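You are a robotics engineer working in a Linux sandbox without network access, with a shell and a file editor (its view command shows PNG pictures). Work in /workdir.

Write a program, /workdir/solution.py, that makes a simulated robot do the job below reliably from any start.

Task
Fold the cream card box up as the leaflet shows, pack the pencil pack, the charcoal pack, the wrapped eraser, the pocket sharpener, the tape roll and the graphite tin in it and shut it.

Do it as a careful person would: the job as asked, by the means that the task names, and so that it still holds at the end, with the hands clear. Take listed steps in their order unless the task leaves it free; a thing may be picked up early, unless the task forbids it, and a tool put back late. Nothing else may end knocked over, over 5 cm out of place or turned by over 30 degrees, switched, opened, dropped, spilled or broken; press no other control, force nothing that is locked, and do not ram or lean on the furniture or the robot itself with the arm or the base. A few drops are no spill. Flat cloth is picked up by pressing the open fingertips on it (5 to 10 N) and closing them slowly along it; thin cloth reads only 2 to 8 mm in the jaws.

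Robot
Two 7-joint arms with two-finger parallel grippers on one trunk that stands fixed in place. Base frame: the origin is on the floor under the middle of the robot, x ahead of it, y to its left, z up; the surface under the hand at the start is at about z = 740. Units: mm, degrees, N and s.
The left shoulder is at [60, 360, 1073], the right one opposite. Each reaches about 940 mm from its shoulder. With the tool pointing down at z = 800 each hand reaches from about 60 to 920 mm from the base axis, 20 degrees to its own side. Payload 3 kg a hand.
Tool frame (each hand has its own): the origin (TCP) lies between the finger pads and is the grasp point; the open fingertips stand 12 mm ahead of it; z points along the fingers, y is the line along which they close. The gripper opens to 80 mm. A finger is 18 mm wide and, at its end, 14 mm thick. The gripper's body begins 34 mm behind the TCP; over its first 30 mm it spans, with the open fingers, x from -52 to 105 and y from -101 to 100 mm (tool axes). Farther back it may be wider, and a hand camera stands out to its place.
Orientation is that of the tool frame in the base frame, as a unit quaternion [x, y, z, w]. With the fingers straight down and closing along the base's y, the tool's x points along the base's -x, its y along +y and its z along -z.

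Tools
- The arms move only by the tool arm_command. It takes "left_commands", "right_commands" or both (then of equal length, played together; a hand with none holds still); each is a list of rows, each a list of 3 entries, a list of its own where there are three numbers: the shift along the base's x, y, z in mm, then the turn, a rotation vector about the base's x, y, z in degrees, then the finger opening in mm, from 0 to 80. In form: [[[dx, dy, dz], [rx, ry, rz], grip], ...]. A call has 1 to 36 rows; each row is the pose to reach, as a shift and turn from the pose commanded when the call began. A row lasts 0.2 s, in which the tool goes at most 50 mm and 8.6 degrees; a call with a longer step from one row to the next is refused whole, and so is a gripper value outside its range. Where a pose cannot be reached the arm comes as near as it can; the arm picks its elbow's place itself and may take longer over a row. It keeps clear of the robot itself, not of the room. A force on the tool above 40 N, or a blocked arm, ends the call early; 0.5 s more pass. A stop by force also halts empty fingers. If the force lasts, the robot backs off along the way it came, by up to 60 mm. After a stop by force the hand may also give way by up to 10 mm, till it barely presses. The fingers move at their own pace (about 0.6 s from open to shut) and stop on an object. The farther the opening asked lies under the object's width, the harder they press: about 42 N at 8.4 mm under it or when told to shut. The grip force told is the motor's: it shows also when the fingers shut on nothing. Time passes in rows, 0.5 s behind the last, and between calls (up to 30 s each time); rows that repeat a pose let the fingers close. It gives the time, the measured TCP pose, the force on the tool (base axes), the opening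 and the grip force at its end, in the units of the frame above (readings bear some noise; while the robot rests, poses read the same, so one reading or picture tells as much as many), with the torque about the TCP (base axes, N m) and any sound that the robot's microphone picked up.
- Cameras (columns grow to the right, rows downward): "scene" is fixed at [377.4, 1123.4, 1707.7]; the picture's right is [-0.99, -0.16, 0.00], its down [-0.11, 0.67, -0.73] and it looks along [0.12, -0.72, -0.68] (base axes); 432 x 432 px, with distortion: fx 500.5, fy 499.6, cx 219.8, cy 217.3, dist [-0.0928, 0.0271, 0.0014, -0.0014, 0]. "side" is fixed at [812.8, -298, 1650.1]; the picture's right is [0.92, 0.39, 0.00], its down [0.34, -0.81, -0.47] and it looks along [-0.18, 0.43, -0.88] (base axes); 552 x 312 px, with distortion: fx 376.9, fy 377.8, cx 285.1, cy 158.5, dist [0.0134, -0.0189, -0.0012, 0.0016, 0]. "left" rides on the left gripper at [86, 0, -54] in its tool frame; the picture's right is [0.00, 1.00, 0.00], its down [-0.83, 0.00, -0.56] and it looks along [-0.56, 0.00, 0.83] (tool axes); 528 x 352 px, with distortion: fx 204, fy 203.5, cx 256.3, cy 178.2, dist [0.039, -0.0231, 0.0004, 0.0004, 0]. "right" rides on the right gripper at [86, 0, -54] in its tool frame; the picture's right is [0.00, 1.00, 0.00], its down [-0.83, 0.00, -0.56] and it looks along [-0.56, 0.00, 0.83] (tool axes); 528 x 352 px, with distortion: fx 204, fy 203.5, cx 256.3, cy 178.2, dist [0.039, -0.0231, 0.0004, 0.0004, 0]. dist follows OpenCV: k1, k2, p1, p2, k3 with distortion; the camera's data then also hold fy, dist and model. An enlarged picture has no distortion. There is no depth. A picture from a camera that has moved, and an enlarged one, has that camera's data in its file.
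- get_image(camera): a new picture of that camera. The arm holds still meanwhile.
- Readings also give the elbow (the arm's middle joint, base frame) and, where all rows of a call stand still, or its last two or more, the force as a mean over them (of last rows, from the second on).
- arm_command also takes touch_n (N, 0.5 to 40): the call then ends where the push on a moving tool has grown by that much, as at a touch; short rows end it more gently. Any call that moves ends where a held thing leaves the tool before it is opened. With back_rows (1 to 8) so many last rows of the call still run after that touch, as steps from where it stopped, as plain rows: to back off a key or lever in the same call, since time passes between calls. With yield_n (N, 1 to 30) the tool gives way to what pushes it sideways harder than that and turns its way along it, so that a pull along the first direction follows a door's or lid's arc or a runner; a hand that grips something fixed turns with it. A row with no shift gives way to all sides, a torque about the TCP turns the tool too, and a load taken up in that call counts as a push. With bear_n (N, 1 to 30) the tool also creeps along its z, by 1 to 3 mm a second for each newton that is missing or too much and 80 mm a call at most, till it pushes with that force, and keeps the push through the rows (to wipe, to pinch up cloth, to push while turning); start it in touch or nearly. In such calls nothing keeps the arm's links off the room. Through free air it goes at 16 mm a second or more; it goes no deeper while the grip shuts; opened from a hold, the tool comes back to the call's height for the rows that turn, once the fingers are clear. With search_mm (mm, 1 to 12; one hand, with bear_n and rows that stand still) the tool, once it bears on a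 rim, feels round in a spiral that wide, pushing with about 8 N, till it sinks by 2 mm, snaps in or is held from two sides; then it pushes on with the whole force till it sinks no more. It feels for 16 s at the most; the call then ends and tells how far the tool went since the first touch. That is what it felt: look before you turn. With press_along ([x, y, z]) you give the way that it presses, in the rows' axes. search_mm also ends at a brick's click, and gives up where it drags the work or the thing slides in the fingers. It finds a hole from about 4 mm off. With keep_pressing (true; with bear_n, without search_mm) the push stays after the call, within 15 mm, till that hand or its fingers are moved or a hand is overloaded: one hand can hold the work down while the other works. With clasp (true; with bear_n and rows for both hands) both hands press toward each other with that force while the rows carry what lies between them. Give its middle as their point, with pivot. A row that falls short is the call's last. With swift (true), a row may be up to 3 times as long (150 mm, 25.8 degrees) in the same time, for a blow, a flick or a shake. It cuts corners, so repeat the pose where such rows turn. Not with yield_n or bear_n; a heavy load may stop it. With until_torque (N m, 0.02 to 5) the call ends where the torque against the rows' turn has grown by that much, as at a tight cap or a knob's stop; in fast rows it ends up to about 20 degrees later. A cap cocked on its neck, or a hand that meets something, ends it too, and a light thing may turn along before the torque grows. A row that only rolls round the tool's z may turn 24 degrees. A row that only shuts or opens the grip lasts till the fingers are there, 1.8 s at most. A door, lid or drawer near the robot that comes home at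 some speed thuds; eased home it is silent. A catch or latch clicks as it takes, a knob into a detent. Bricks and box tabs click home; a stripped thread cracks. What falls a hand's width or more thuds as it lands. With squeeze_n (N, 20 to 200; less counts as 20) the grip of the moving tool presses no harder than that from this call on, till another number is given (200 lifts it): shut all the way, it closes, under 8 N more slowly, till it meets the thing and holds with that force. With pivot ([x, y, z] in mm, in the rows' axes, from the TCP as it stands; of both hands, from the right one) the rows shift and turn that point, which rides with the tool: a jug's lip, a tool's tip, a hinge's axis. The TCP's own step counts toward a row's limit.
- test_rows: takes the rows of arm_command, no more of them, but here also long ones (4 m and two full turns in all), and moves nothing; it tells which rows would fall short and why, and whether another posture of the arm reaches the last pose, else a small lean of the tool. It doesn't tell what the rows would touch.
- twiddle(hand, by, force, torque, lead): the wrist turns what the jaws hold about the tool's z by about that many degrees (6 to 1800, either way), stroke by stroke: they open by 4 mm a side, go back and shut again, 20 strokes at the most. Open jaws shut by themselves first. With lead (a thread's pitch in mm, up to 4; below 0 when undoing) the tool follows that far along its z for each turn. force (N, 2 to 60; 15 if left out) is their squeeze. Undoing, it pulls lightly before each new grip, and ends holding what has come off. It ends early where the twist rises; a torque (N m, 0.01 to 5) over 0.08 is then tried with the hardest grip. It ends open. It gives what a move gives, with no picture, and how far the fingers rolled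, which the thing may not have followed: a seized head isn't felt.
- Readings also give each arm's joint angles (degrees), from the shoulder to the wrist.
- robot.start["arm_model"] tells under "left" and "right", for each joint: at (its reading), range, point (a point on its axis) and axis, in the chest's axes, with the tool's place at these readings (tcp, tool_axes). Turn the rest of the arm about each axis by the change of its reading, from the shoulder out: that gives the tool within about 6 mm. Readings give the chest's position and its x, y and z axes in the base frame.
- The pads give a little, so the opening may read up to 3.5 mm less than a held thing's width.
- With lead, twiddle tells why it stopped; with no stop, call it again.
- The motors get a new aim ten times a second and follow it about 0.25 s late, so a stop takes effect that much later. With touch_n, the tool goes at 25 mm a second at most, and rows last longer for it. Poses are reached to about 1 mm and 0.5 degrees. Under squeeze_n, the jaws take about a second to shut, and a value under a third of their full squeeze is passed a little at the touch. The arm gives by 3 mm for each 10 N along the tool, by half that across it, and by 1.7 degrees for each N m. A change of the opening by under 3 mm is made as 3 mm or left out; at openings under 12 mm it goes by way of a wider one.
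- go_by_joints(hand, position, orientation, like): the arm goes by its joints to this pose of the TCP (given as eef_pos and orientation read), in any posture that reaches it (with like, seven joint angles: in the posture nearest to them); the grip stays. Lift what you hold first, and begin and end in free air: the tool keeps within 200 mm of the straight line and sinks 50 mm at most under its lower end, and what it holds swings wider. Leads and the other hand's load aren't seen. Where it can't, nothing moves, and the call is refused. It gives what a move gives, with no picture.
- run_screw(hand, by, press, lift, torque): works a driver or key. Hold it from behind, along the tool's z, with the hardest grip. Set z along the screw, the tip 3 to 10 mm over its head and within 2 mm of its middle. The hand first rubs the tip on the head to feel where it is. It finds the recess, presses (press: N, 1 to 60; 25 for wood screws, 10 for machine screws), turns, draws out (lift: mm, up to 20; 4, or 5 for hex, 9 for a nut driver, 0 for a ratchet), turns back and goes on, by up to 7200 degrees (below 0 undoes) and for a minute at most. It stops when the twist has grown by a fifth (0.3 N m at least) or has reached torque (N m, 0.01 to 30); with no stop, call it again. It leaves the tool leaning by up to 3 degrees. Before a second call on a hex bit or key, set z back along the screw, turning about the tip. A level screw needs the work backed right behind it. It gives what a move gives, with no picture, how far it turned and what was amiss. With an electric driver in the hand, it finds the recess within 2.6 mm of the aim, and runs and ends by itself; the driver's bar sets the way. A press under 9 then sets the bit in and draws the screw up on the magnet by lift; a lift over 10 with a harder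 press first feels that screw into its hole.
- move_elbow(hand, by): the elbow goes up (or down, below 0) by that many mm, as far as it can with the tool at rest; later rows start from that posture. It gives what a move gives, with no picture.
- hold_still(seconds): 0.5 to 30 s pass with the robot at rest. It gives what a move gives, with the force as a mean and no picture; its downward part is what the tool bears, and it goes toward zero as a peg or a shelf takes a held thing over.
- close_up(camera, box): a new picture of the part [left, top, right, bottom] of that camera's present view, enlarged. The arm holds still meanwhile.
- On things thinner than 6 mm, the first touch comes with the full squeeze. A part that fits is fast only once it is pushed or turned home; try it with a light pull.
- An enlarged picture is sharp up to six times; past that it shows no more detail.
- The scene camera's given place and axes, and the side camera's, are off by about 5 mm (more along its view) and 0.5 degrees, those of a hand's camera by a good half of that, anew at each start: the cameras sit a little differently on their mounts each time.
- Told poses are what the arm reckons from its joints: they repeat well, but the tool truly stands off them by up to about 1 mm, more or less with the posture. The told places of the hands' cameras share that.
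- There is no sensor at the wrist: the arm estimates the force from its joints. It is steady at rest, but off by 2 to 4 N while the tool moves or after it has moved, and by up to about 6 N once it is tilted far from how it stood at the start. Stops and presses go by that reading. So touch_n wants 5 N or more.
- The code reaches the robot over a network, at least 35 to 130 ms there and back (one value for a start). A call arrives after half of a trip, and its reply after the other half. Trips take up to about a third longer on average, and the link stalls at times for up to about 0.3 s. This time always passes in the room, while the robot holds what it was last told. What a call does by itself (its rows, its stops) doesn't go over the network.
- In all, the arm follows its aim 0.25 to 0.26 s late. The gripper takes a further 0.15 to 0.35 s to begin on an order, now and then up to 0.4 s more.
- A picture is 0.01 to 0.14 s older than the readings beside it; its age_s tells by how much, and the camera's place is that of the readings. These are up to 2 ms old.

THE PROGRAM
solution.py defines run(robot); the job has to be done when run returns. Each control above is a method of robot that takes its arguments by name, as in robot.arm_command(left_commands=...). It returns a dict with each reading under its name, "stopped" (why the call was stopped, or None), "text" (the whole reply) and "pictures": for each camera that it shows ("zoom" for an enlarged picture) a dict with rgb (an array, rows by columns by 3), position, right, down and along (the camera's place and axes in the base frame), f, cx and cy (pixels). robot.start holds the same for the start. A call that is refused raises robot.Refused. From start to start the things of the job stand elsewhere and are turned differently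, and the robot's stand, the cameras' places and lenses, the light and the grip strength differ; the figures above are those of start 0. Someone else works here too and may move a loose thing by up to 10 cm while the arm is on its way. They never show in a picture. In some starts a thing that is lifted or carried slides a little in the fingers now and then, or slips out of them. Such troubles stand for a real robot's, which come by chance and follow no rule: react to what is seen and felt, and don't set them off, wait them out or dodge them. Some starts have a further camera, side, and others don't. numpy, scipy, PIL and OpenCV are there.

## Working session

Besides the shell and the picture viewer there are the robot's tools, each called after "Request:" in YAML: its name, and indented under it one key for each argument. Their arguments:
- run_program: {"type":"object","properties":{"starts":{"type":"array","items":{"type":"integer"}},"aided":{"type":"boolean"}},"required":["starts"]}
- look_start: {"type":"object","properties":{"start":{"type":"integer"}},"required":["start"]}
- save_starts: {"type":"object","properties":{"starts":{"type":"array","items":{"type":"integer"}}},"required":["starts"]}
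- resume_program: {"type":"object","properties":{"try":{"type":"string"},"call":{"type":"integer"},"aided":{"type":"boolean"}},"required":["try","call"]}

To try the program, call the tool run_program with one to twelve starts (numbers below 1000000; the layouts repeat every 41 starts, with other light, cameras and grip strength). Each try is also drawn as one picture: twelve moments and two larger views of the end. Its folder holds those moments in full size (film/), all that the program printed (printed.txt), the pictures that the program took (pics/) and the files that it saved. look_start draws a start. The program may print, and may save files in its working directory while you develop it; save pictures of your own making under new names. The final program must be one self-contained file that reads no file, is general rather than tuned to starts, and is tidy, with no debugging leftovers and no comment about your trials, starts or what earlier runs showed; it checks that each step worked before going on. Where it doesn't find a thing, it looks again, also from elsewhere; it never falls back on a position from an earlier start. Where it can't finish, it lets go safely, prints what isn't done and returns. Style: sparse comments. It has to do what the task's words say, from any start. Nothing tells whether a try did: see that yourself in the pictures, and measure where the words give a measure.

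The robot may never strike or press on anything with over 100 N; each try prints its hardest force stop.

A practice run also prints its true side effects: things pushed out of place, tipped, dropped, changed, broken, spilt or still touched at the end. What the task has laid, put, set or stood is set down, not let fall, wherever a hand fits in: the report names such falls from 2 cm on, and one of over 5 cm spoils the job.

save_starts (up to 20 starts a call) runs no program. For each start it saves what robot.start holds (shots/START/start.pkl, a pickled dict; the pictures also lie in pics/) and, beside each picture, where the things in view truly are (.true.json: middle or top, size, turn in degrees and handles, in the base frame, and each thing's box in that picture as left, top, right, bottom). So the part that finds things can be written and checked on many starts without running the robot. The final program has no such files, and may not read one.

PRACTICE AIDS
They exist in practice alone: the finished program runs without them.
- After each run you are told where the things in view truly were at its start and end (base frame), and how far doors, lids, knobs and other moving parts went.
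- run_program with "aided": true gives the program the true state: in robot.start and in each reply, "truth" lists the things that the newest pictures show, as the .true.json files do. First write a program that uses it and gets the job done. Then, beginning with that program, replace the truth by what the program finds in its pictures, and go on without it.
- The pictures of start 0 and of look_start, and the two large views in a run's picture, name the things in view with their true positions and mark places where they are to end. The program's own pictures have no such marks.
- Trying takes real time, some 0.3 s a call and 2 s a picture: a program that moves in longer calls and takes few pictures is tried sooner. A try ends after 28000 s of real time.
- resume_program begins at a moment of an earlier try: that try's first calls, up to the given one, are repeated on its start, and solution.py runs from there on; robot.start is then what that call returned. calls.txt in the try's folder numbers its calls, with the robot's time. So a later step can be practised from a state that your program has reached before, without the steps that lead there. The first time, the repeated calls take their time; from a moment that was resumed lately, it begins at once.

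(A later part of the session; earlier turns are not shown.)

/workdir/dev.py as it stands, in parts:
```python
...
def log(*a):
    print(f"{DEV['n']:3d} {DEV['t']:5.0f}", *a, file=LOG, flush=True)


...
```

```bash
cd /workdir && cat > lg.sh <<'E'
#!/bin/sh
# lg.sh run from to : log of steps from..to, with folds that are done left out
awk -v a=$2 -v b=$3 '/=====/{s=$4; if(s=="END")s=99} s>=a&&s<=b' runs/$1*/log.txt | grep -v '   go \[' | sed -E "$( [ $2 -ge 7 ] && echo 's/ (LB|LF|Ls|RB|RF|Rs)=[0-9-]+//g;' ) $( [ $2 -ge 8 ] && echo 's/ (fw|iw|wt|Lt|Rt)=[0-9-]+//g;' ) s/\. / /g; s/\.\]/]/g; s/ +/ /g; s/\[ /[/g; s/ \]/]/g" | cut -c1-${4:-200}
E
chmod +x lg.sh; ./lg.sh 061_start0 3 6 170; ./lg.sh 061_start0 7 7; echo; ./lg.sh 061_start10 7 7
```

```text
 88 167 ===== 3 fold the left back ear (real 244 cpu 23)
 88 167 stage 3 [-8 -7 30 160 8 27 1] [7 70 60 61 -57 76 12]
 94 182 look [583.3 241.3 46.8] LB=-36 LF=-35 Ls=93 RB=-36 RF=-35 Rs=94 [285 495] | box[-0.4 0.1]0.2/0 LB=-35 LF=-34 Ls=92
100 191 press L[-125.9 113.2 130.6][1 -1.5 0.1]40 R[-34.4 -149.7 1.9][-2.5 0.5 21.2]80 box[-0.4 0.1]0.2/0 LB=-35 LF=-34 Ls=92 RF=-34
101 191 look [583.2 240.5 46.6] LB=-36 LF=-35 Ls=91 RB=-35 RF=-35 Rs=94 [147.5 191] | box[0.2 0.5]0.4/0 LB=-35 LF=-34 Ls=92 RF=-34
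106 205 ear L[-73.4 36.1 27.9][12.8 11.4 0.7]2 R[-35.5 -150.2 2.4][-13 -1.3 23.7]79 box[1.7 -0.7]-1.8/0 LB=147 LF=-34 Ls=89 RF=-34 fw=-2 wt=1
111 211 look [581.6 241.4 46.7] LB=83 LF=-36 Ls=91 RB=-36 RF=-35 Rs=95 [247.7 473] [13.7 16] | box[-0.7 0.2]0.3/0 LB=84 LF=-34 Ls=90 wt=1
111 211 ===== 4 fold the right back ear (real 313 cpu 27)
111 211 settle 70.0 [520 240 -15]
111 211 routes [(24, 12), (24, 12), (24, 12)] now 25
111 211 stage 41 [37 39 15 92 -12 51 -80]
116 221 look [579.9 240.7 46.6] LB=83 LF=-37 Ls=90 RB=-35 RF=-35 Rs=94 [343.1 532] | box[1 -0.6]0.4/0 LB=84 LF=-34 Ls=90 Rs=93 wt=1
120 230 slid L[-174.3 263.7 300.5][-1 -0.6 0.9]30 R[-102.2 -0.5 27.9][0.4 -0.5 -0.3]3 box[-0.7 -1.2]0.0/0 LB=84 LF=-34 Ls=90 Rs=93 wt=1
124 233 look [518.7 239.3 -15.3] LB=83 LF=-36 Ls=89 RB=-35 RF=-35 Rs=94 [342.3 519] | box[0.4 -0.2]0.3/0 LB=84 LF=-34 Ls=90 Rs=93 wt=1
124 233 stage 8 [-50 45 60 111 -49 54 -101] [30 29 15 108 -11 44 67]
129 241 look [519.3 239 -15.2] LB=84 LF=-36 Ls=89 RB=-37 RF=-35 Rs=92 [234 382] | box[-0.3 -0]0.2/0 RB=-36 RF=-34 Rs=93 wt=1
134 249 press L[124 113.7 131][0.7 -1.8 0.6]40 R[35.5 -148.3 1.8][-0.9 -1.7 18.8]80 box[0.4 1.2]0.2/0 LF=-34 RB=-36 RF=-34 Rs=93 wt=1
135 249 look [519.3 239.1 -15.2] LB=84 LF=-36 Ls=89 RB=-36 RF=-35 Rs=92 [119 181] | box[0.5 1.1]0.2/0 LF=-34 RB=-36 RF=-34 Rs=93 wt=1
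140 263 ear L[76.8 37.6 27.8][-13.8 11.4 2.7]2 R[39.6 -149.3 2.4][8 -0.4 19.1]79 box[1.4 1.5]2.2/1 LB=84 RB=147 RF=-34 Rs=90 fw=-2 wt=2
145 269 look [521.4 239.6 -14.4] LB=84 LF=-36 Ls=89 RB=84 RF=-33 Rs=91 [230.7 353] [24.2 29] | box[-0.5 0.3]0.4/0 LB=84 RB=84 RF=-34 Rs=91 wt=1
145 269 ===== 5 fold the left front ear (real 403 cpu 30)
145 269 stage 14 [45 25 15 115 -10 41 20] [-41 9 30 141 -9 32 -18]
150 275 look [521 240.2 -14.5] LB=83 LF=-35 Ls=88 RB=83 RF=-34 Rs=92 [278.1 504] | box[0.1 -0.1]0.5/0 LB=84 LF=-34 Ls=90 wt=1
155 283 press L[-34.9 199.5 3.2][-2.7 -3.6 22]80 R[-124.1 -114.1 130.8][0.3 1.1 -1.9]40 box[0.1 -0.1]0.5/0 LB=84 LF=-34 Ls=90
156 283 look [519.6 240.9 -14.3] LB=83 LF=-35 Ls=89 RB=83 RF=-32 Rs=92 [156.9 236] | box[1.6 -0.5]0.3/0 LB=84 LF=-34 RB=84
161 297 ear L[-34.8 199.5 3.2][-2.6 -3.5 22.1]80 R[-80.1 -32.1 28.4][3.3 3.9 -0.1]3 box[0.1 -0.1]0.5/0 LB=84 LF=152 Ls=90
166 302 look [521 239.7 -14.4] LB=82 LF=87 Ls=88 RB=83 RF=-34 Rs=93 [236.2 420] [16.9 18] | box[-1 -0]0.4/0 LF=86 Ls=90 wt=1
166 302 ===== 6 fold the right front ear (real 459 cpu 32)
166 302 stage 8 [40 42 0 85 0 53 -66] [-22 17 15 128 -7 36 -16]
171 309 look [520.4 240.3 -14.5] LB=83 LF=87 Ls=87 RB=83 RF=-35 Rs=90 [229.9 392] | box[-0.3 -0.3]0.5/0 RB=84 RF=-34 Rs=91 wt=1
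177 318 press L[35 200.7 3][0.5 0.8 23.2]80 R[124.2 -112.8 129.9][0.3 0.6 -0.6]40 box[-0.3 -0.3]0.5/0 RB=84 RF=-34 Rs=91
178 318 look [520.1 240.7 -14.5] LB=83 LF=86 Ls=87 RB=83 RF=-35 Rs=90 [146.8 231] | box[0 -0.7]0.5/0 RB=84 RF=-34 Rs=91
183 332 ear L[35 200.5 3][0.4 0.7 23.4]80 R[78.5 -31.9 27.9][0.3 3.9 0.8]3 box[-0.3 -0.3]0.5/0 RB=84 RF=152 Rs=90 bw=-1
188 338 look [520.3 239.5 -14.2] LB=83 LF=88 Ls=87 RB=83 RF=87 Rs=90 [198 309] [14 17] | box[-0.4 0.5]0.2/0 RF=86 Rs=90 wt=1
188 338 ===== 7 roll the front wall over (real 521 cpu 33)
188 338 stage 6 [33 27 15 112 -9 40 -113] [-56 -0 60 153 -5 21 -6]
193 347 look [520.4 239 -14.4] [313.5 573] | box[-0.6 0.9]0.4/0 wt=1
198 356 press L[-46.4 84.1 4.5][-1 5.9 29.9]79 R[-0.7 -142.5 133.1][1.8 1 -0.2]80 box[-0.6 0.9]0.4/0 wt=1
199 356 look [520 238.9 -15] [91.5 201] | box[-0.3 1]1.0/0 wt=1
204 365 pre L[-46.6 83.9 4.5][-1.4 5.3 29.9]79 R[-0.4 -134.3 2][-2.3 -12.9 4.2]80 box[-0.6 0.9]0.4/0 wt=1
206 374 lifted L[-46.6 84.2 4.4][-1.7 5.7 30.5]79 R[-0.5 -83.7 83.1][0.3 -3.2 0.4]80 box[-0.6 0.9]0.4/0 fw=47 iw=10 wt=17
212 395 rolled L[-46.6 83.8 4.4][-1.8 5.1 30.1]79 R[29 -67.3 20][0.7 2 12.8]20 box[-0.6 0.9]0.4/0 fw=89 iw=63 wt=96
213 397 shut L[-47 84 5.1][2.1 2.1 17.9]80 R[28.9 -67.9 20][1 4.7 11.1]18 box[-0.6 0.9]0.4/0 fw=89 iw=72 wt=90
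214 398 z3 L[-47 84 5.1][1.6 1.9 18]80 R[28.9 -68 20][0.2 3.9 7.9]18 box[-0.6 0.9]0.4/0 fw=89 iw=73 wt=89
215 400 z6 L[-47 83.7 5.1][1.3 1.4 18.3]80 R[28.5 -68.5 20.1][1.1 6.2 2.4]18 box[-1.3 -0.4]0.4/0 fw=89 iw=75 wt=88
216 402 z9 L[-47.2 83.6 5.1][-0.3 0.7 17.3]80 R[28.3 -73.1 21.5][-0.6 1.1 0.6]9 box[-1.3 -0.4]0.4/0 fw=90 iw=110 wt=70
220 408 d3 L[-48.5 183.2 111.8][1 -0.8 -2.3]80 R[29.2 -72.4 21.4][-0.5 -2.1 4.9]9 box[-0.6 0.9]0.4/0 fw=90 iw=110 wt=70
221 410 d6 L[-48.5 183.1 111.9][1 -0.8 -2.3]80 R[29.4 -71.9 21.4][-1.4 -3.6 8.7]9 box[0.4 1.1]0.4/0 fw=90 iw=110 wt=70
222 412 d9 L[-48.6 183.3 112.3][1 -0.8 -2.3]80 R[29.4 -71.8 21.3][-1.3 -5.7 14.1]9 box[0.4 1.1]0.4/0 fw=90 iw=110 wt=70
223 413 d12 L[-48.7 183.2 112.3][1 -0.8 -2.3]80 R[29.5 -71.6 20.8][-2.9 -5.9 19.2]9 box[0.4 1.1]0.4/0 fw=90 iw=106 wt=75
224 415 >> arm_command heard: click, click
224 415 d15 L[-48.8 183.2 112.4][0.9 -0.7 -2.2]80 R[29.8 -70.8 20][-3.5 -6.4 22.9]10 box[0.1 2.1]0.4/0 fw=90 iw=100 wt=80
229 420 look [519.3 239.7 -14.6] fw=89 iw=100 wt=80 [262.9 487] [5.7 41] | box[0.6 0.5]0.6/0 fw=90 iw=99 wt=80

180 323 ===== 7 roll the front wall over (real 496 cpu 33)
180 323 stage 7 [30 23 15 119 -7 37 -117] [-52 1 60 152 -9 22 2]
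185 332 look [518.4 199.4 -14.4] [304.4 526] | box[-0.6 0.5]0.4/0 wt=1
189 339 press L[-45.1 83.5 4.1][-3.2 4.9 29.3]79 R[1.3 -142.7 132.5][1 -1.1 0.5]80 box[-0.6 0.5]0.4/0 wt=1
190 339 look [517.6 198.1 -14.3] [87.8 153] | box[-0.1 1.9]0.3/0 wt=1
194 347 pre L[-45 83.3 4.2][-2.4 5 28.6]79 R[-0.3 -135.2 2][-1.1 -14.3 7.4]80 box[-0.3 -0.5]0.4/0 wt=1
196 356 lifted L[-44.9 83.5 4.1][-2.6 5.3 29.1]79 R[-0.2 -83.9 83.9][0.8 -4.7 2.1]80 box[-0.6 0.5]0.4/0 fw=49 iw=10 wt=14
202 377 rolled L[-44.7 83.2 4.1][-1.5 4.2 28.3]79 R[30.6 -67.8 19.1][-1.1 -0.8 12]21 box[0.7 -0.2]0.4/0 fw=90 iw=61 wt=97
203 379 shut L[-44.8 83.2 4.9][2.8 4.1 17.9]79 R[30.3 -68.7 19.3][-1.5 1.8 14.1]20 box[0.7 -0.2]0.4/0 fw=89 iw=64 wt=96
204 380 z3 L[-44.9 83.1 4.9][2.2 3.8 18.1]79 R[30.3 -68.9 19.3][1.1 4.5 7.8]20 box[-0.3 -0.5]0.4/0 fw=89 iw=64 wt=95
205 382 z6 L[-44.8 83 4.8][2.1 3.3 18.2]79 R[30.1 -69.3 19.3][0 4.4 3]20 box[-0.3 -0.5]0.4/0 fw=89 iw=65 wt=94
206 383 z9 L[-45.2 82.5 4.7][1.4 2.1 17.9]80 R[29.3 -70.7 19.4][-1.5 3.6 -1.8]19 box[-1 -1.7]-0.6/0 fw=89 iw=66 wt=94
207 384 z12 L[-45.3 82.2 5][1 1.6 19.1]80 R[29.1 -71.3 21.1][-0.7 3.5 -5.1]19 box[-1 -1.7]-0.6/1 fw=89 iw=72 wt=90
207 384 !! TROUBLE the inner wall did not go home
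207 384 L[-45.3 82.2 5][1 1.6 19.1]80 R[29.1 -71.3 21.1][-0.7 3.5 -5.1]19 box[-1 -1.7]-0.6/1 fw=89 iw=72 wt=90
219 404 over [515.3 197.8 -15.1] fw=46 iw=42 wt=59 [627.7 1161] | box[0.6 0.3]0.1/0 fw=51 iw=41 wt=54
219 404 stage 7 [30 21 15 120 -7 38 -116] [-50 -2 60 153 -1 23 -4]
224 437 look [516.6 197.8 -15] fw=49 iw=41 wt=58 [345.9 509] | box[-0.6 0]-0.0/0 fw=51 iw=41 wt=54
228 444 press L[-45.8 85.1 4.4][-0.1 5.9 27.6]79 R[-2 -142.7 140.2][0.2 -0.9 0]80 box[-0.6 0]-0.0/0 iw=41 wt=54
229 444 look [515.9 198.1 -15.4] fw=49 iw=40 wt=57 [44.6 83] | box[0.1 -0.1]0.4/0 iw=41 wt=54
234 461 >> arm_command stopped in row 27 (right hand): the force on the tool passed its limit at 59 N (the readings are from after the stop); the commanded pose is now the measured one
234 461 !! TROUBLE a move was stopped (stopped in row 27 (right hand): the force on the tool passed its limit at 59 N (the readings are from after the stop); the commanded pose is now the measured one
234 461 L[-45 84.7 4.3][0.7 2.5 5.5]80 R[30.2 -54.7 49.4][-2.4 -3.8 18.6]35 box[-0.4 -0.9]-0.0/0 fw=56 iw=50 wt=70
246 480 over [515.2 197.1 -15.1] fw=46 iw=40 wt=62 [658.6 1139] | box[0.8 0.1]0.1/0 fw=51 iw=41 wt=54
246 480 stage 7 [30 21 15 120 -7 37 -116] [-50 -2 60 153 -1 23 -4]
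251 513 look [516.8 196.7 -14.9] fw=46 iw=40 wt=61 [327.7 512] | box[-0.8 0]-0.1/0 fw=51 iw=41 wt=54
255 520 press L[-46 84.6 4.7][-2.8 4.4 28.1]79 R[-1.8 -142.6 140.2][0.4 -1.1 0.7]80 box[-0.8 0]-0.1/0 iw=41 wt=54
256 520 look [515.3 199.3 -15.3] fw=47 iw=39 wt=61 [49.3 99] | box[1.3 -2.1]0.3/0 iw=41 wt=54
261 537 >> arm_command stopped in row 26 (right hand): the force on the tool passed its limit at 44 N (the readings are from after the stop); the commanded pose is now the measured one
261 537 !! TROUBLE a move was stopped (stopped in row 26 (right hand): the force on the tool passed its limit at 44 N (the readings are from after the stop); the commanded pose is now the measured one
261 537 L[-45.1 84.4 5][-0.9 1.3 1.9]80 R[31 -56.3 48.7][-0.6 -2.5 4.2]40 box[0.2 0.3]-0.1/0 fw=53 iw=50 wt=70
273 555 over [516.7 196.1 -14.9] fw=48 iw=45 wt=54 [644.8 1087] | box[0.1 0.9]-0.1/0 fw=50 iw=41 wt=54
273 555 stage 7 [30 21 15 120 -7 38 -116] [-50 -3 60 153 -0 23 -4]
278 587 look [517.9 196.6 -14.7] fw=47 iw=45 wt=54 [355.4 530] | box[-1 0.2]-0.3/0 fw=50 iw=41 wt=54
282 594 press L[-45.7 85.7 4.4][0.5 4.9 26.3]79 R[-1.8 -143.7 142.2][1 -1.6 1.1]80 box[-0.7 -0.8]-0.3/0 iw=41 wt=54
283 594 look [516.9 197 -15.2] fw=48 iw=44 wt=54 [42.6 104] | box[0.4 -0.9]0.2/0 iw=41 wt=54
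288 612 >> arm_command stopped in row 26 (right hand): the force on the tool passed its limit at 45 N (the readings are from after the stop); the commanded pose is now the measured one
288 612 !! TROUBLE a move was stopped (stopped in row 26 (right hand): the force on the tool passed its limit at 45 N (the readings are from after the stop); the commanded pose is now the measured one
288 612 L[-45 85.4 4.6][0 2 3.7]80 R[31 -55.8 48.9][-0.2 -1.9 4.8]40 box[0.2 -0.5]-0.3/0 fw=53 iw=50 wt=70
288 612 GAVE UP a move was stopped (stopped in row 26 (right hand): the force on the tool passed its limit at 45 N (the readings are from after the stop); the commanded pose is now the measured one)
```

```bash
cd /workdir && for s in 2 25; do ./lg.sh 061_start$s 7 7 | grep -E "rolled|shut|z[0-9]|d1|TROUB|>>" | sed -E 's/L\[[^R]*R/R/'; done; ./lg.sh 061_start0 8 99 | sed -E 's/^[0-9 ]+ (look|stage|spot)/\1/' | cut -c1-170
```

```text
208 388 rolled R[29.9 -66.9 19.3][-1.6 0.9 11.6]20 box[0.2 0.7]0.4/0 fw=89 iw=64 wt=95
209 390 shut R[29.9 -67.4 19.1][-0.1 4.3 10.9]18 box[0.2 0.7]0.4/0 fw=89 iw=73 wt=89
210 392 z3 R[29.9 -67.6 19.1][-0.3 5.2 5.7]18 box[0.2 0.7]0.4/0 fw=89 iw=74 wt=88
211 393 z6 R[29.4 -69.1 19.8][0.8 5.3 0.8]16 box[0.2 0.7]0.4/0 fw=89 iw=84 wt=81
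212 395 z9 R[29.3 -73.1 20.8][-0.7 -0.7 0.7]9 box[0.2 0.7]0.4/0 fw=90 iw=110 wt=70
219 407 d12 R[30.6 -70.7 19.9][-3.1 -6.3 19.6]10 box[2 2.2]-0.6/0 fw=90 iw=105 wt=76
220 408 >> arm_command heard: click, click
220 408 d15 R[30.6 -70.5 19][-3.9 -8.3 24.2]10 box[1.7 3.2]-0.6/0 fw=90 iw=100 wt=81
207 392 rolled R[29.9 -67.9 15.4][-1.8 1.7 9.9]21 box[0.5 -0.2]-0.5/0 fw=89 iw=68 wt=92
208 394 shut R[29.9 -69.2 15.8][-0.8 4.8 8.9]18 box[0.5 -0.2]-0.5/0 fw=90 iw=82 wt=82
209 395 z3 R[30 -73.4 16.9][-0.4 0.4 5.6]9 box[0.5 -0.2]-0.5/0 fw=90 iw=109 wt=71
216 406 d12 R[31.3 -71 15.9][-5.1 -7.3 24.6]10 box[0.9 2]-0.5/0 fw=90 iw=104 wt=77
217 408 >> arm_command heard: click, click
217 408 d15 R[31.4 -70.8 15.4][-6 -9.3 29.2]10 box[1.9 2.3]-0.5/0 fw=90 iw=101 wt=80
207 392 rolled R[29.9 -67.9 15.4][-1.8 1.7 9.9]21 box[0.5 -0.2]-0.5/0 fw=89 iw=68 wt=92
208 394 shut R[29.9 -69.2 15.8][-0.8 4.8 8.9]18 box[0.5 -0.2]-0.5/0 fw=90 iw=82 wt=82
209 395 z3 R[30 -73.4 16.9][-0.4 0.4 5.6]9 box[0.5 -0.2]-0.5/0 fw=90 iw=109 wt=71
216 406 d12 R[31.3 -71 15.9][-5.1 -7.3 24.6]10 box[0.9 2]-0.5/0 fw=90 iw=104 wt=77
217 408 >> arm_command heard: click, click
217 408 d15 R[31.4 -70.8 15.4][-6 -9.3 29.2]10 box[1.9 2.3]-0.5/0 fw=90 iw=101 wt=80
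229 420 ===== 8 pack the pencil pack (real 670 cpu 37)
stage 13 [7 23 15 119 -9 39 -46]
look [519.5 239.9 -14.2] [254.1 419] | box[0.4 0.2]0.2/0
spot pencil pack [607.8 -138.2 745 74.1] 0.97 err [0.8 1.8 0] 0 tilt 0
238 436 gripped L[-170 266.5 300.2][-1.2 -0.3 0]80 R[179.1 -345.3 10.6][0.2 1.1 0.1]27 box[0.4 0.2]0.2/0
239 440 over L[-170 266.7 300.2][-0.3 -0.4 -0.8]80 R[0.8 41.3 69.9][0.6 -0.8 -1.1]27 box[0.4 0.2]0.2/0
240 444 down L[-169.9 266.6 300.2][-0.4 -0.4 -0.8]80 R[0.6 40.5 8.7][0.4 0.2 1.9]27 box[0.4 0.2]0.2/0
look [519.9 240.3 -14.3] [347 531] | box[0.2 -0.3]0.3/0
spot pencil pack [531 279.7 742.6 165.9] 0.97 err [2 -0.3 -0.4] -0 tilt 0
245 447 ===== 9 pack the charcoal pack (real 709 cpu 38)
stage 15 [11 17 15 127 -7 36 -42]
look [519.4 240.1 -14.3] [257.7 412] | box[0.6 0.1]0.3/0
spot charcoal pack [551.1 -111.1 745 73.4] 0.95 err [1.1 2.9 0] -1 tilt 0
253 461 gripped L[-170.1 266.3 300.2][-0.7 0.5 1.1]80 R[116.6 -332.3 11.6][1.1 0.7 -1.1]25 box[0.6 0.1]0.3/0
254 465 over L[-170.2 266.4 300.2][-0.5 -0.3 1.4]80 R[-0.1 40.9 70.4][1.7 0.4 -1.4]25 box[0.6 0.1]0.3/0
255 468 >> arm_command stopped in row 11 (right hand): the force on the tool changed by as much as was asked; the commanded pose now lies on the row's line, as far along 
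255 468 down L[-170.1 266.3 300.2][-0.6 -0.2 1.2]80 R[-0.5 40.6 26.5][0.3 0.2 0.6]25 box[0.6 0.1]0.3/0
look [519.8 240.1 -14.3] [332.5 529] | box[0.2 -0.1]0.3/0
spot charcoal pack [519.6 281.4 759.6 164.2] 0.89 err [-7.4 1.4 -0.4] -2 tilt 0
260 471 ===== 10 pack the wrapped eraser (real 744 cpu 39)
stage 15 [19 15 15 131 -7 35 -125]
look [519.5 240.1 -14.3] [289.1 469] | box[0.5 -0]0.3/0
spot wrapped eraser [501.2 -60.9 745 73.5] 0.96 err [-0.8 0.1 0] -0 tilt 0
268 487 gripped L[-170.2 266.2 300.2][-2 -0.9 1]80 R[56.4 -296.9 11.7][0.8 0.3 0.1]43 box[0.5 -0]0.3/0
269 491 over L[-170.4 266.5 300.2][0.5 1.2 0.3]80 R[-38.4 -39.9 70.4][0.4 0.6 -1.3]43 box[0.5 -0]0.3/0
270 494 >> arm_command stopped in row 14 (right hand): the force on the tool changed by as much as was asked; the commanded pose now lies on the row's line, as far along 
270 494 down L[-170.2 266.3 300.2][-0 0.9 0.8]80 R[-38.1 -39.6 9.7][-0.2 0.8 0.4]43 box[0.5 -0]0.3/0
look [519.3 240.9 -14.4] [318.4 513] | box[0.9 -0.7]0.4/0
spot wrapped eraser [473.8 218.4 742.6 168.2] 0.75 err [0.8 8.4 -0.4] 2 tilt 0
275 497 ===== 11 pack the pocket sharpener (real 779 cpu 40)
stage 15 [11 6 15 144 -3 30 -136]
look [519.5 240 -14.2] [249.5 393] | box[0.5 0.1]0.2/0
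spot pocket sharpener [474.2 -152.8 745 73.6] 0.94 err [-1.8 0.2 0] -0 tilt 0
282 507 >> arm_command stopped in row 9 (right hand): the force on the tool changed by as much as was asked; the commanded pose now lies on the row's line, as far along a
282 507 !! TROUBLE the fingers landed on something by the pocket sharpener
282 507 L[-170.1 266.4 300.2][-0.3 0.9 0]80 R[52.6 -392.2 25.3][0.1 0.3 -0.2]57 box[0.5 0.1]0.2/0
291 519 over [519.6 239.8 -14.4] [565.7 1017] | box[0.4 0.3]0.4/0
stage 15 [11 6 15 145 -3 30 -135]
look [519.6 240.4 -14.3] [239.7 373] | box[0.5 -0.3]0.3/0
spot pocket sharpener [503.3 -112.1 745 74.2] 0.87 err [-1.7 -0.1 0] -1 tilt 0
297 551 !! TROUBLE the pocket sharpener has been moved
297 551 L[-170.4 265.8 300.6][2.2 -2 -0.6]80 R[54.1 -392.6 130][0.4 -0.4 -0.5]57 box[0.5 -0.3]0.3/0
304 560 over [519.8 239.9 -14.3] [570.4 1013] | box[0.2 0.1]0.3/0
stage 15 [14 12 15 136 -5 33 -131]
look [519.7 240.3 -14.3] [252.5 407] | box[0.4 -0.2]0.3/0
spot pocket sharpener [502.9 -111.2 745 73.5] 0.94 err [-2.1 0.8 0] -1 tilt 0
313 600 gripped L[-169.1 265.2 299.6][-2.1 -0.5 -0.6]80 R[70 -344.4 10.9][1.1 0.1 0.8]40 box[0.4 -0.2]0.3/0
314 604 over L[-169.2 265.2 299.6][0.1 0.1 -0.4]80 R[37.9 -37.9 70.2][0.4 -0.9 -0.2]40 box[0.4 -0.2]0.3/0
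315 608 down L[-169.1 265 299.7][0 0.3 -0.4]80 R[38.3 -36.6 9][-0.9 -1.3 4]40 box[0.4 -0.2]0.3/0
look [519.9 240.9 -14.2] [298.7 519] | box[0.3 -0.9]0.2/0
spot pocket sharpener [547.5 197.7 742.6 165.9] 0.88 err [0.5 4.7 -0.4] -1 tilt 0
320 611 ===== 12 pack the tape roll (real 948 cpu 93)
stage 15 [24 10 15 138 -5 32 -121]
look [519.9 240.4 -14.3] [259.5 409] | box[0.2 -0.3]0.3/0
spot tape roll [439.4 -42.9 745 -1.2] 0.93 err [-1.6 0.1 0] -75 tilt 0
328 624 gripped L[-169.1 265 299.7][-0.7 -0.7 -1.5]80 R[-8.3 -294 11.3][-0.2 0.6 1.9]45 box[0.2 -0.3]0.3/0
329 628 over L[-169.1 265.3 299.7][0.7 0.1 0]80 R[-38.1 1.2 69.9][0.9 -1.1 -1.8]45 box[0.2 -0.3]0.3/0
330 631 down L[-169.1 265.1 299.8][0.3 -0.1 0.1]80 R[-37.5 0.6 9.2][1.8 -1 4.5]45 box[0.2 -0.3]0.3/0
look [519.5 240.5 -14.3] [360.4 558] | box[0.6 -0.3]0.3/0
spot tape roll [483.8 252.3 742.6 15.8] 0.90 err [-0.2 3.3 -0.4] 30 tilt 0
335 635 ===== 13 pack the graphite tin (real 987 cpu 94)
stage 15 [2 -1 30 153 1 28 -132]
look [519.8 240.2 -14.3] [213.3 349] | box[0.3 -0.2]0.3/0
spot graphite tin [411.1 -134.6 745 26.1] 0.90 err [-2.9 1.4 0] -48 tilt 0
343 648 gripped L[-169 265.3 299.7][-0.4 1 0.1]80 R[-13 -389.5 10.8][0.4 -0.9 -0.7]38 box[0.3 -0.2]0.3/0
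344 652 over L[-169.1 265.4 299.7][0.2 -0.6 0.1]80 R[37.5 2.3 69.6][-0.1 -0.8 -1]38 box[0.3 -0.2]0.3/0
345 656 down L[-169 265.3 299.8][0.2 -0.6 0]80 R[38 2.5 9][0.8 0.2 4.2]38 box[0.3 -0.2]0.3/0
look [520 240.3 -14.3] [328.7 556] | box[0.1 -0.3]0.3/0
spot graphite tin [557.2 234.8 742.6 -0.7] 0.95 err [0.2 4.8 -0.4] 13 tilt 0
350 659 ===== 14 raise the lid (real 1016 cpu 94)
stage 16 [37 38 15 94 -12 50 -109] [-43 38 15 94 22 82 37]
look [520.3 240.2 -14.3] [250.7 414] | box[-0.2 -0.2]0.3/0
363 691 lid up L[0 44.7 210.3][-1.8 2.1 1.4]0 R[-0 -73.9 24.7][0.5 -0.4 -0.2]9 box[-0 -1.2]0.3/0 flap=2 lid=12
look [520.7 239 -14.2] bw=41 lid=-1 [292.4 499] [18 29] [0.3 17] | box[-1 0.8]0.2/0 flap=1
368 699 ===== 15 fold the flap (real 1104 cpu 97)
stage 14 [38 31 15 91 -9 59 -111] [-42 25 15 97 30 94 -48]
look [519.9 238.1 -14.4] bw=41 lid=-1 [344.2 629] | box[-0.4 1.9]0.4/0 flap=1
379 723 flap L[-0.3 246.2 84.2][0.9 -1 0.2]3 R[0.9 -73.4 25.2][0.7 1 -0.6]9 box[0.1 -0]-0.6/0 flap=99
look [520.1 237.3 -14.9] bw=39 flap=55 [318.7 564] [11.8 31] [34.7 49] | box[-0.2 0.6]-0.1/0 flap=55
385 730 ===== 16 fold the wings (real 1171 cpu 99)
385 730 settle 55.0 [520 200 -90]
385 730 routes [(23, 14), (23, 14), (23, 14)] now 25
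stage 37 [38 30 15 91 -8 60 -110]
look [520 236.3 -14.7] bw=39 flap=54 [313.2 549] | box[-0.4 1.6]-0.3/0 flap=55
394 747 slid L[-340.2 -99.8 300.3][-0.4 0.7 -1]50 R[0.7 -72.9 24.6][-0.9 -0.7 -0.6]9 box[1 1]0.0/0
look [518.7 198.8 -89.9] bw=38 flap=55 lid=-0 [326.6 519] | box[-0.2 2.3]-0.1/0
stage 15 [-19 31 0 91 59 92 -71] [7 31 15 94 71 57 -60]
look [521.7 199.7 -90.2] bw=39 flap=55 lid=-1 [138.5 227] | box[0.7 -0.7]0.2/0 flap=55
407 768 wing L[-115.7 197 101.7][-2.6 -1.2 -2.2]3 R[90.9 189.4 113.5][1 -0.2 1.8]3 box[0.7 -1.7]0.2/0 Lw=11 Rw=108 bw=38 flap=54
416 786 >> arm_command stopped in row 5 (right hand): the held thing left the tool; the commanded pose is now the measured one
416 786 flat L[-116.7 197.3 101.8][-4.7 -1.7 -0.4]3 R[69.5 197.5 102.3][1.6 0.3 1.3]14 box[0.7 -0.7]0.2/0 Lw=11 Rw=159 bw=38 flap=54
417 790 wing L[-91.3 188.8 113.5][-5.2 -0.2 0.1]3 R[71.3 197.4 101.2][0.6 1.2 -0.9]14 box[1.7 -0.7]0.2/0 Lw=108 Rw=157 bw=37 flap=54
423 802 >> arm_command stopped in row 5 (right hand): the held thing left the tool; the commanded pose is now the measured one
426 808 flat L[-71.4 197.7 101.9][-3.2 -3.7 -0.2]15 R[71.6 198.5 102.9][1.9 2.1 0.1]14 box[13.7 -2.7]-0.8/0 Lw=135 Rw=163 bw=37 flap=54
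look [553.9 149.9 -72.5] Lw=92 Rw=10 bw=39 flap=55 [44.1 308] [6.3 50] [3.9 35] | box[1.6 -24.6]-27.5/0 Lw=77 Rw=98 bw=38 flap=54
431 814 !! TROUBLE the box was lost from view
431 814 L[-181.2 181.3 124][0 -1.7 -0.9]70 R[181.2 181.4 123.2][-0.4 0.3 0]70 box[58.7 9.4]-9.8/0 Lw=77 Rw=98 bw=38 flap=54
442 833 over [530.7 140.7 -99.6] Lw=88 Rw=98 bw=35 flap=57 lid=3 [528.4 1177] | box[-0.4 0.3]-0.4/0 Rw=98 flap=54
442 833 ===== 17 bend the lid (real 1451 cpu 140)
442 833 settle 60.0 [520 200 -15]
442 833 routes [(18, 16), (18, 17), (18, 17)] now 20
stage 35 [39 23 15 102 -7 56 -24]
look [530.4 141 -99.1] Lw=88 Rw=99 bw=36 flap=57 lid=3 [252 484] | box[-0.1 0.6]-0.9/0
451 880 slid L[-184.2 301.7 300.2][0.1 -0.7 -1.9]80 R[0.2 -74.1 25.1][0.5 0.5 -0.1]9 box[-1 -0.3]0.0/0
look [517.9 199.8 -14.5] Lw=88 Rw=99 bw=35 flap=56 lid=2 [349.6 643] | box[0 0.2]-0.5/0 flap=54
stage 12 [-40 29 15 100 39 99 41] [30 12 15 125 116 29 42]
look [517.8 198.2 -14.7] Lw=82 Rw=99 bw=36 flap=55 lid=1 [317.5 594] | box[-0.2 1.8]-0.3/0 Lw=77 Rw=98 flap=54
465 911 >> arm_command stopped in row 9 (left hand): the force on the tool passed its limit at 47 N (the readings are from after the stop); the commanded pose is now the 
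465 911 !! TROUBLE a move was stopped (stopped in row 9 (left hand): the force on the tool passed its limit at 47 N (the readings are from after the stop); the commanded 
465 911 L[3 38.4 90.4][-3.8 3.4 1.5]6 R[1.1 -87.4 37.6][1 -2.4 -0.9]50 box[-1.6 -4.8]-0.3/0 Rw=98 bw=91 lid=42
477 932 over [511 199.7 -14.3] Lw=121 Rw=73 bw=45 flap=41 lid=124 [426.7 985] | box[-0.1 -3.8]0.3/0 Lw=74 Rw=98 flap=54 lid=19
477 932 ===== 18 shut the lid (real 1625 cpu 180)
stage 19 [-24 14 15 128 41 66 -50] [31 22 15 124 114 21 39]
look [498 149.7 -13.7] Lw=121 Rw=73 bw=45 flap=41 lid=124 [138.8 521] | box[2.6 -2.1]-0.3/0 Lw=74 Rw=98 flap=55 lid=18
482 969 !! TROUBLE the box was lost from view
482 969 L[0.1 122.9 167.2][-0.8 -0.4 -1.1]70 R[0.7 -115.4 139.4][0.6 -0.2 0]50 box[2.3 -53.8]0.3/0 Lw=74 Rw=98 flap=55 lid=18
490 982 over [502.6 152.4 -13.7] Lw=120 Rw=96 bw=37 flap=40 lid=131 [342.2 967] | box[-1.3 -5.8]-0.3/0 Lw=74 Rw=98 flap=55 lid=18
stage 20 [-18 12 15 131 46 62 -48] [27 17 15 131 113 25 37]
look [487.4 93.3 -14.9] Lw=120 Rw=96 bw=37 flap=40 lid=131 [135.8 519] | box[0.5 -3.3]-0.1/0 Lw=74 Rw=98 flap=78 lid=19
495 1019 !! TROUBLE the box was lost from view
495 1019 L[-0 122.4 165.3][-4.2 2.4 2.5]70 R[-0.3 -115.8 137.4][0.2 0 0.2]50 box[-0.4 -64.3]-1.3/0 Lw=74 Rw=98 flap=78 lid=19
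503 1031 over [486.5 95 -15.3] Lw=91 Rw=97 bw=40 flap=40 lid=128 [360.8 959] | box[1.8 -4.7]0.3/0 Lw=74 Rw=98 flap=55 lid=18
503 1031 settle 55.0 [520 200 -15]
503 1031 routes [(-4, 6), (-4, 6), (-4, 6)] now -3
stage 13 [24 14 15 132 -6 35 -151]
look [487.8 95.7 -14.9] Lw=91 Rw=97 bw=40 flap=40 lid=128 [139.3 364] | box[0.7 -5.7]-0.1/0
512 1077 slid L[1.2 -72.6 25][-0.5 -1.1 -1.5]9 R[50.3 -535 310][-0 0.8 0.6]80 box[1 0.3]0.0/0
look [521.2 202.6 -14.8] Lw=91 Rw=97 bw=40 flap=40 lid=129 [110.7 319] | box[0.5 -2.5]-0.2/0
stage 18 [-24 16 15 125 40 66 -49] [31 23 15 122 114 20 40]
look [522.8 206.4 -14.6] Lw=91 Rw=97 bw=40 flap=40 lid=129 [204.3 585] | box[-0.1 -6.7]-0.4/0 Lw=74 Rw=98 flap=50 lid=12
523 1095 c50 L[0.6 52.9 66.1][-1.8 0.1 -1]70 R[0.6 -115.9 83.8][1.8 -0.1 -0.3]50 box[-0.1 -6.7]-0.4/0 bw=12
524 1097 c67 L[0.8 46.2 58.5][-1 0.6 -0.7]70 R[0.7 -115.9 83.8][1.9 -0.7 0.1]50 box[-0.1 -6.7]-0.4/0 bw=17
526 1102 tucked L[0.7 46.2 58.5][-0.8 1.1 -0.3]70 R[-0.2 -62.1 77.1][0.7 -0.5 0.4]50 box[-0.1 -6.7]-0.4/0 bw=17
527 1105 d79 L[0.5 43.3 52.4][-0.7 0 -0.4]70 R[0 -63 59.5][1.4 0.7 0.4]50 box[-0.1 -6.7]-0.4/0 bw=17
529 1110 c92 L[0.6 41.8 44.1][-0.6 -1 -0.7]70 R[-0 -95.9 63][1.9 0.1 0.4]50 box[-0.1 -6.7]-0.4/0 bw=17
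look [523.3 203.5 -14.7] Lw=91 Rw=97 bw=91 flap=88 lid=89 [188.8 499] [9.6 103] [44.6 103] | box[-1.3 -4]-0.3/0 Lw=74 Rw=98 flap=50 lid=13
532 1114 ===== END [523.3 203.5 -14.7] Lw=91 Rw=97 bw=91 flap=88 lid=89 | box[-1.3 -4]-0.3/0 Lw=74 Rw=98 flap=50 lid=13 (real 1871)
```

```bash
cd /workdir && python3 - <<'E'
import json
for l in open('runs/061_start0/replies.txt'):
    r=json.loads(l)
    if 276<=r['n']<=286:
        t=[x for x in r.get('truth') or [] if x['name']=='pocket sharpener']
        print(r['n'],r.get('time_s'),r.get('right_eef_pos'),r.get('right_wrist_force'),t and (t[0]['centre'],t[0]['yaw']))
E
for s in 2 25; do echo; ./lg.sh 061_start$s 8 15 | grep -E "TROUB" | cut -c1-120;  ./lg.sh 061_start$s 16 18 | sed -E 's/^[0-9 ]+ (look|stage|spot)/\1/' | grep -vE "routes|settle|^stage" | cut -c1-160 | head -$([ $s = 2 ] && echo 22 || echo 40); done
```

```text
276 501.7 [476.9, -152.8, 882.2] [0.3, 1.0, 0.1] ([476.0, -153.0, 755.0], -106.0)
277 503.2 [477.0, -152.7, 882.2] [0.4, 0.9, -0.1] ([476.0, -153.0, 755.0], -106.0)
278 None None None ([476.0, -153.0, 755.0], -106.0)
279 None None None ([476.0, -153.0, 755.0], -106.0)
280 None None None ([476.0, -153.0, 755.0], -106.0)
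281 504.8 [473.6, -153.4, 813.0] [0.4, 0.4, 0.3] ([505.0, -112.0, 755.0], -105.0)
282 507.2 [474.0, -153.1, 777.3] [0.2, 0.3, -0.2] ([505.0, -112.0, 755.0], -105.0)
283 509.2 [473.8, -152.5, 847.4] [0.5, 0.5, -1.2] ([505.0, -112.0, 755.0], -105.0)
284 510.2 [474.0, -153.3, 881.6] [0.1, 0.5, -1.5] ([505.0, -112.0, 755.0], -105.0)
285 512.9 [429.9, -330.1, 1061.8] [1.4, -0.5, -1.3] ([505.0, -112.0, 755.0], -105.0)
286 None None None ([505.0, -112.0, 755.0], -105.0)

256 464 !! TROUBLE the charcoal pack is not in the box
272 511 !! TROUBLE the charcoal pack has been moved
230 426 !! TROUBLE the fingers landed on something by the pencil pack
245 468 !! TROUBLE the pencil pack has been moved
375 714 ===== 16 fold the wings (real 1165 cpu 98)
look [522.5 197.6 -13.7] bw=40 flap=58 lid=-2 [247.2 549] | box[-0.8 1.3]-0.3/0 flap=55
384 733 slid L[-339.4 -99.9 300][1.8 0.7 0.4]50 R[1.3 -73.9 24.1][1.2 0.5 0.4]10 box[0 0]0.0/0
look [518.1 199.1 -89.9] bw=39 flap=58 lid=-2 [281.2 528] | box[-1.9 1.9]-0.1/0
look [521.9 200.7 -90.3] bw=40 flap=57 lid=-3 [166 228] | box[-0.3 -1.9]0.3/0 flap=55
397 756 wing L[-115 197.7 101.7][2.5 2.8 -0.5]3 R[90.4 189.7 113.2][-0.6 0.4 -0.5]3 box[0.7 -2.9]0.3/0 Lw=11 Rw=108 bw=38 flap=54
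405 771 >> arm_command stopped in row 2 (right hand): the held thing left the tool; the commanded pose is now the measured one
406 772 >> arm_command stopped in row 3 (right hand): the held thing left the tool; the commanded pose is now the measured one
408 776 flat L[-117.6 197.3 101.6][0.4 3.8 -0.8]3 R[69.3 197.7 101.9][3.9 -0.3 0]14 box[-1.3 -1.9]0.3/0 Lw=10 Rw=158 bw=39 flap=54 lid=-2
409 781 wing L[-91.7 189.6 112.5][-0.8 0.4 -1]3 R[69.4 197.6 101.1][4 -0.4 -1.1]14 box[2.7 -2.9]0.3/0 Lw=107 Rw=161 bw=38 flap=54
418 799 flat L[-70.9 198 101.5][-2.8 3.3 0.6]15 R[70.9 198.9 101.6][7.2 0.7 -0.3]13 box[14.7 -3.8]0.3/0 Lw=139 Rw=164 bw=37 flap=54
look [542.2 193.3 -61.5] Lw=95 Rw=24 bw=40 flap=57 lid=-2 [25.1 237] [5.9 45] [0 35] | box[37.7 -40.1]-35.5/0 Lw=79 Rw=99 bw=36 flap=54
423 805 !! TROUBLE the box was lost from view
423 805 L[-181.3 182.2 122.6][1.8 2.7 0]70 R[181.5 182 122.7][0 -1 -0.1]70 box[59.7 3.4]-6.7/0 Lw=79 Rw=99 bw=36 flap=54
434 825 over [525.1 141.4 -97.6] Lw=79 Rw=100 bw=33 flap=57 lid=3 [547.7 1127] | box[0.5 -0.1]0.6/0 Rw=99 flap=54
look [526.9 140.7 -97.5] Lw=79 Rw=100 bw=34 flap=55 lid=3 [149.7 279] | box[-0 -1.9]0.5/0 Lw=79 Rw=99 flap=54
446 878 flat L[-181.1 185 119][2 2.8 -0.3]70 R[68.9 200.8 97.9][2.5 -0.2 1.1]14 box[-9.7 -5.2]5.5/0 Lw=79 Rw=99 bw=38 flap=54
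452 892 flat L[-75.5 202 98.1][-11.8 2.6 0.4]14 R[75.8 203.9 96.8][14.6 1.1 -0.1]14 box[8.1 -9.9]8.5/1 Lw=78 Rw=113 bw=32 flap=54
look [559.5 159.2 -63.7] Lw=25 Rw=9 bw=34 flap=55 lid=3 [16 190] [4.6 36] [3.9 35] | box[4.2 -52.8]-23.3/0 Lw=74 Rw=99 flap=54
457 898 !! TROUBLE the box was lost from view
457 898 L[-181 185.2 119.2][1.5 2.8 -0.1]70 R[181 183.8 118.7][2.3 -0.1 -0.5]70 box[10.3 -11.7]10.5/0 Lw=74 Rw=99 flap=54
468 918 over [511.9 131.9 -87.2] Lw=80 Rw=99 bw=26 flap=54 lid=5 [575 1256] | box[-0 2.1]0.2/0 Lw=74 Rw=99

230 426 !! TROUBLE the fingers landed on something by the pencil pack
245 468 !! TROUBLE the pencil pack has been moved
379 726 ===== 16 fold the wings (real 1167 cpu 114)
look [518.3 194.3 -14.9] bw=39 flap=54 [280.6 552] | box[-1.9 2.2]-0.1/0 flap=55
388 744 slid L[-340.2 -100 300.1][-4.6 0.4 1.1]50 R[1.4 -73.6 24.7][2.3 0.8 0.1]10 box[-1 -1]0.0/0
look [518.1 199.9 -89.4] bw=38 flap=54 [280 528] | box[-1.1 0.9]-0.6/0
look [519.9 202 -90.6] bw=38 flap=54 [111.7 224] | box[1 -0.9]0.6/0 flap=55
401 767 wing L[-115.3 197.5 101.9][-4.7 0.8 0.7]3 R[89.5 189.5 114.3][-3.6 -0.2 0.1]3 box[2 -0.9]1.6/0 Lw=10 Rw=108 bw=38 flap=55
409 783 >> arm_command stopped in row 2 (right hand): the held thing left the tool; the commanded pose is now the measured one
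411 787 flat L[-118.7 197.5 102][-9.1 -1.2 0.6]3 R[69.5 198.2 102.2][1.9 0.8 1.9]14 box[-1 0.1]1.6/0 Lw=10 Rw=157 bw=38 flap=55
412 792 wing L[-91.7 189.6 112.5][-5.9 -2.5 0.8]3 R[69.1 198.5 101.1][1.8 1 -0.6]14 box[5 -1.9]1.6/0 Lw=107 Rw=162 bw=36 flap=55 lid=3
421 810 flat L[-70.5 198.6 101.7][-10.6 0.1 0.3]15 R[70.8 199.3 102.1][1.6 2.6 -1.1]14 box[13 -2.8]-0.4/0 Lw=141 Rw=164 bw=37 flap=55
look [555.4 155.9 -66.4] Lw=94 bw=39 flap=54 lid=1 [42.2 301] [9.2 50] [3.9 35] | box[-1.8 -31.3]-32.6/0 Lw=80 Rw=99 bw=36 flap=54
426 816 !! TROUBLE the box was lost from view
426 816 L[-181.4 181.8 122.3][-6.2 1.8 0.1]70 R[181.2 181.5 123][-1 1.4 0.3]71 box[56.9 6.6]-8.4/0 Lw=80 Rw=99 bw=36 flap=54
437 835 over [524.6 144.8 -99] Lw=83 Rw=98 bw=32 flap=53 lid=5 [561 1149] | box[-0.4 1.3]0.0/0 Rw=99 flap=54
look [524.2 144.7 -99.2] Lw=82 Rw=98 bw=32 flap=52 lid=5 [127.4 268] | box[-0.6 1.7]0.2/0 Lw=80 Rw=99 flap=54
449 889 flat L[-180.9 184.9 118][-4.7 0.4 2]70 R[68.1 202.1 96.9][0.2 0.8 0.9]14 box[-10 -2.9]6.2/0 Lw=80 Rw=99 bw=38 flap=54
455 902 flat L[-67.8 201.7 97.9][-6.5 -0.1 3.6]19 R[68.2 201.8 97][-0.3 2.3 -1.9]14 box[-81 -33.6]-19.8/12 Lw=156 Rw=99 bw=27 flap=54 lid=4
look [479.3 178.6 -127.8] Lw=116 Rw=95 bw=33 flap=52 lid=5 [27.1 167] [5.2 19] [0 46] | box[-71.4 -6.5]21.8/0 Lw=75 Rw=99 bw=36 flap=54
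460 908 !! TROUBLE the box was lost from view
460 908 L[-181.1 185.1 118.8][-5.8 0.8 1.3]70 R[180.7 185.3 118.3][-1.4 1.1 0.1]70 box[-92.1 -21.3]-6.8/0 Lw=75 Rw=99 bw=36 flap=54
471 928 over [517.8 238.7 -106.5] Lw=75 Rw=97 bw=30 flap=52 lid=7 [610.5 1145] | box[-0.3 0.1]0.5/0 Lw=75 Rw=99
look [519 238.1 -106.1] Lw=74 Rw=97 bw=31 flap=52 lid=7 [281.5 594] | box[-0.6 -1.2]0.1/0
480 972 slid L[-340.8 -100.6 300.3][-1.9 -1.1 -1]80 R[0.4 -71.7 24.2][-0.6 -0.6 1.4]9 box[-1 1]0.0/0
look [521.5 200.4 -89.4] Lw=74 Rw=96 bw=31 flap=52 lid=6 [312.4 573] | box[-0.6 -0.5]-0.6/0
look [519.7 200.6 -90.2] Lw=75 Rw=96 bw=31 flap=52 lid=6 [118.5 271] | box[-0.4 1.3]0.2/0 Lw=75 Rw=99 flap=54
496 1000 flat L[-180.4 187.3 115.7][-6.2 1.1 -0.2]70 R[69.2 203.9 93.6][-1.8 0.3 -0.8]14 box[-10.4 -0.8]6.2/0 Lw=75 Rw=99 bw=37 flap=54
501 1011 >> arm_command stopped in row 2 (left hand): the held thing left the tool; the commanded pose is now the measured one
503 1015 flat L[-69 203.3 95.2][-10 1.5 2]13 R[70.6 202.9 92.9][2 2.4 0.2]14 box[-3.4 -8.7]2.2/0 Lw=167 Rw=146 bw=32 flap=54
look [531.7 218.3 -51.2] Lw=95 Rw=4 bw=31 flap=52 lid=6 [18.4 221] [0.1 29] [4.7 35] | box[-15.9 13.2]-22.8/0 Lw=99 Rw=99 bw=34 flap=54
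508 1021 !! TROUBLE the box was lost from view
508 1021 L[-181.4 187.2 116.4][-4 1.8 1.6]70 R[181.2 188.1 114.9][0.3 1.2 -0.9]70 box[-38.4 12.2]16.2/0 Lw=99 Rw=99 bw=34 flap=54
519 1041 over [532.3 239.6 -74.2] Lw=99 Rw=95 bw=30 flap=55 lid=5 [592.4 1166] | box[0.5 -0.4]0.2/0 Lw=99 flap=54
519 1041 ===== 17 bend the lid (real 1797 cpu 239)
look [532.1 239.6 -74.1] Lw=99 Rw=95 bw=30 flap=55 lid=5 [308.1 626] | box[0.5 -0.3]0.1/0
528 1088 slid L[-183.5 301.7 300][0.2 3.2 0.8]80 R[-0.1 -72.2 24.4][-1.1 0.1 1]9 box[0.7 1.2]0.0/0
look [519.7 201.6 -15] Lw=99 Rw=95 bw=30 flap=54 lid=5 [357.2 590] | box[1.4 -0.2]-0.0/0
look [522.8 199.5 -14.8] Lw=98 Rw=98 bw=30 flap=54 lid=5 [380 582] | box[-2.1 1]-0.2/0 Lw=99 Rw=99 flap=54
542 1119 pushed L[-1.1 27 79.6][-1.6 9.5 9]0 R[-0.1 -83.7 37.5][2.4 -2.5 0.2]50 box[-1.6 -0.9]-0.2/0 bw=91 flap=54 lid=63
look [523 200 -14.5] Lw=100 Rw=99 bw=46 flap=55 lid=33 [335.9 576] [3 8] [59.9 120] | box[-2.2 0.4]-0.5/0 Lw=96 Rw=99 flap=54 lid=31
547 1125 ===== 18 shut the lid (real 1898 cpu 245)
```

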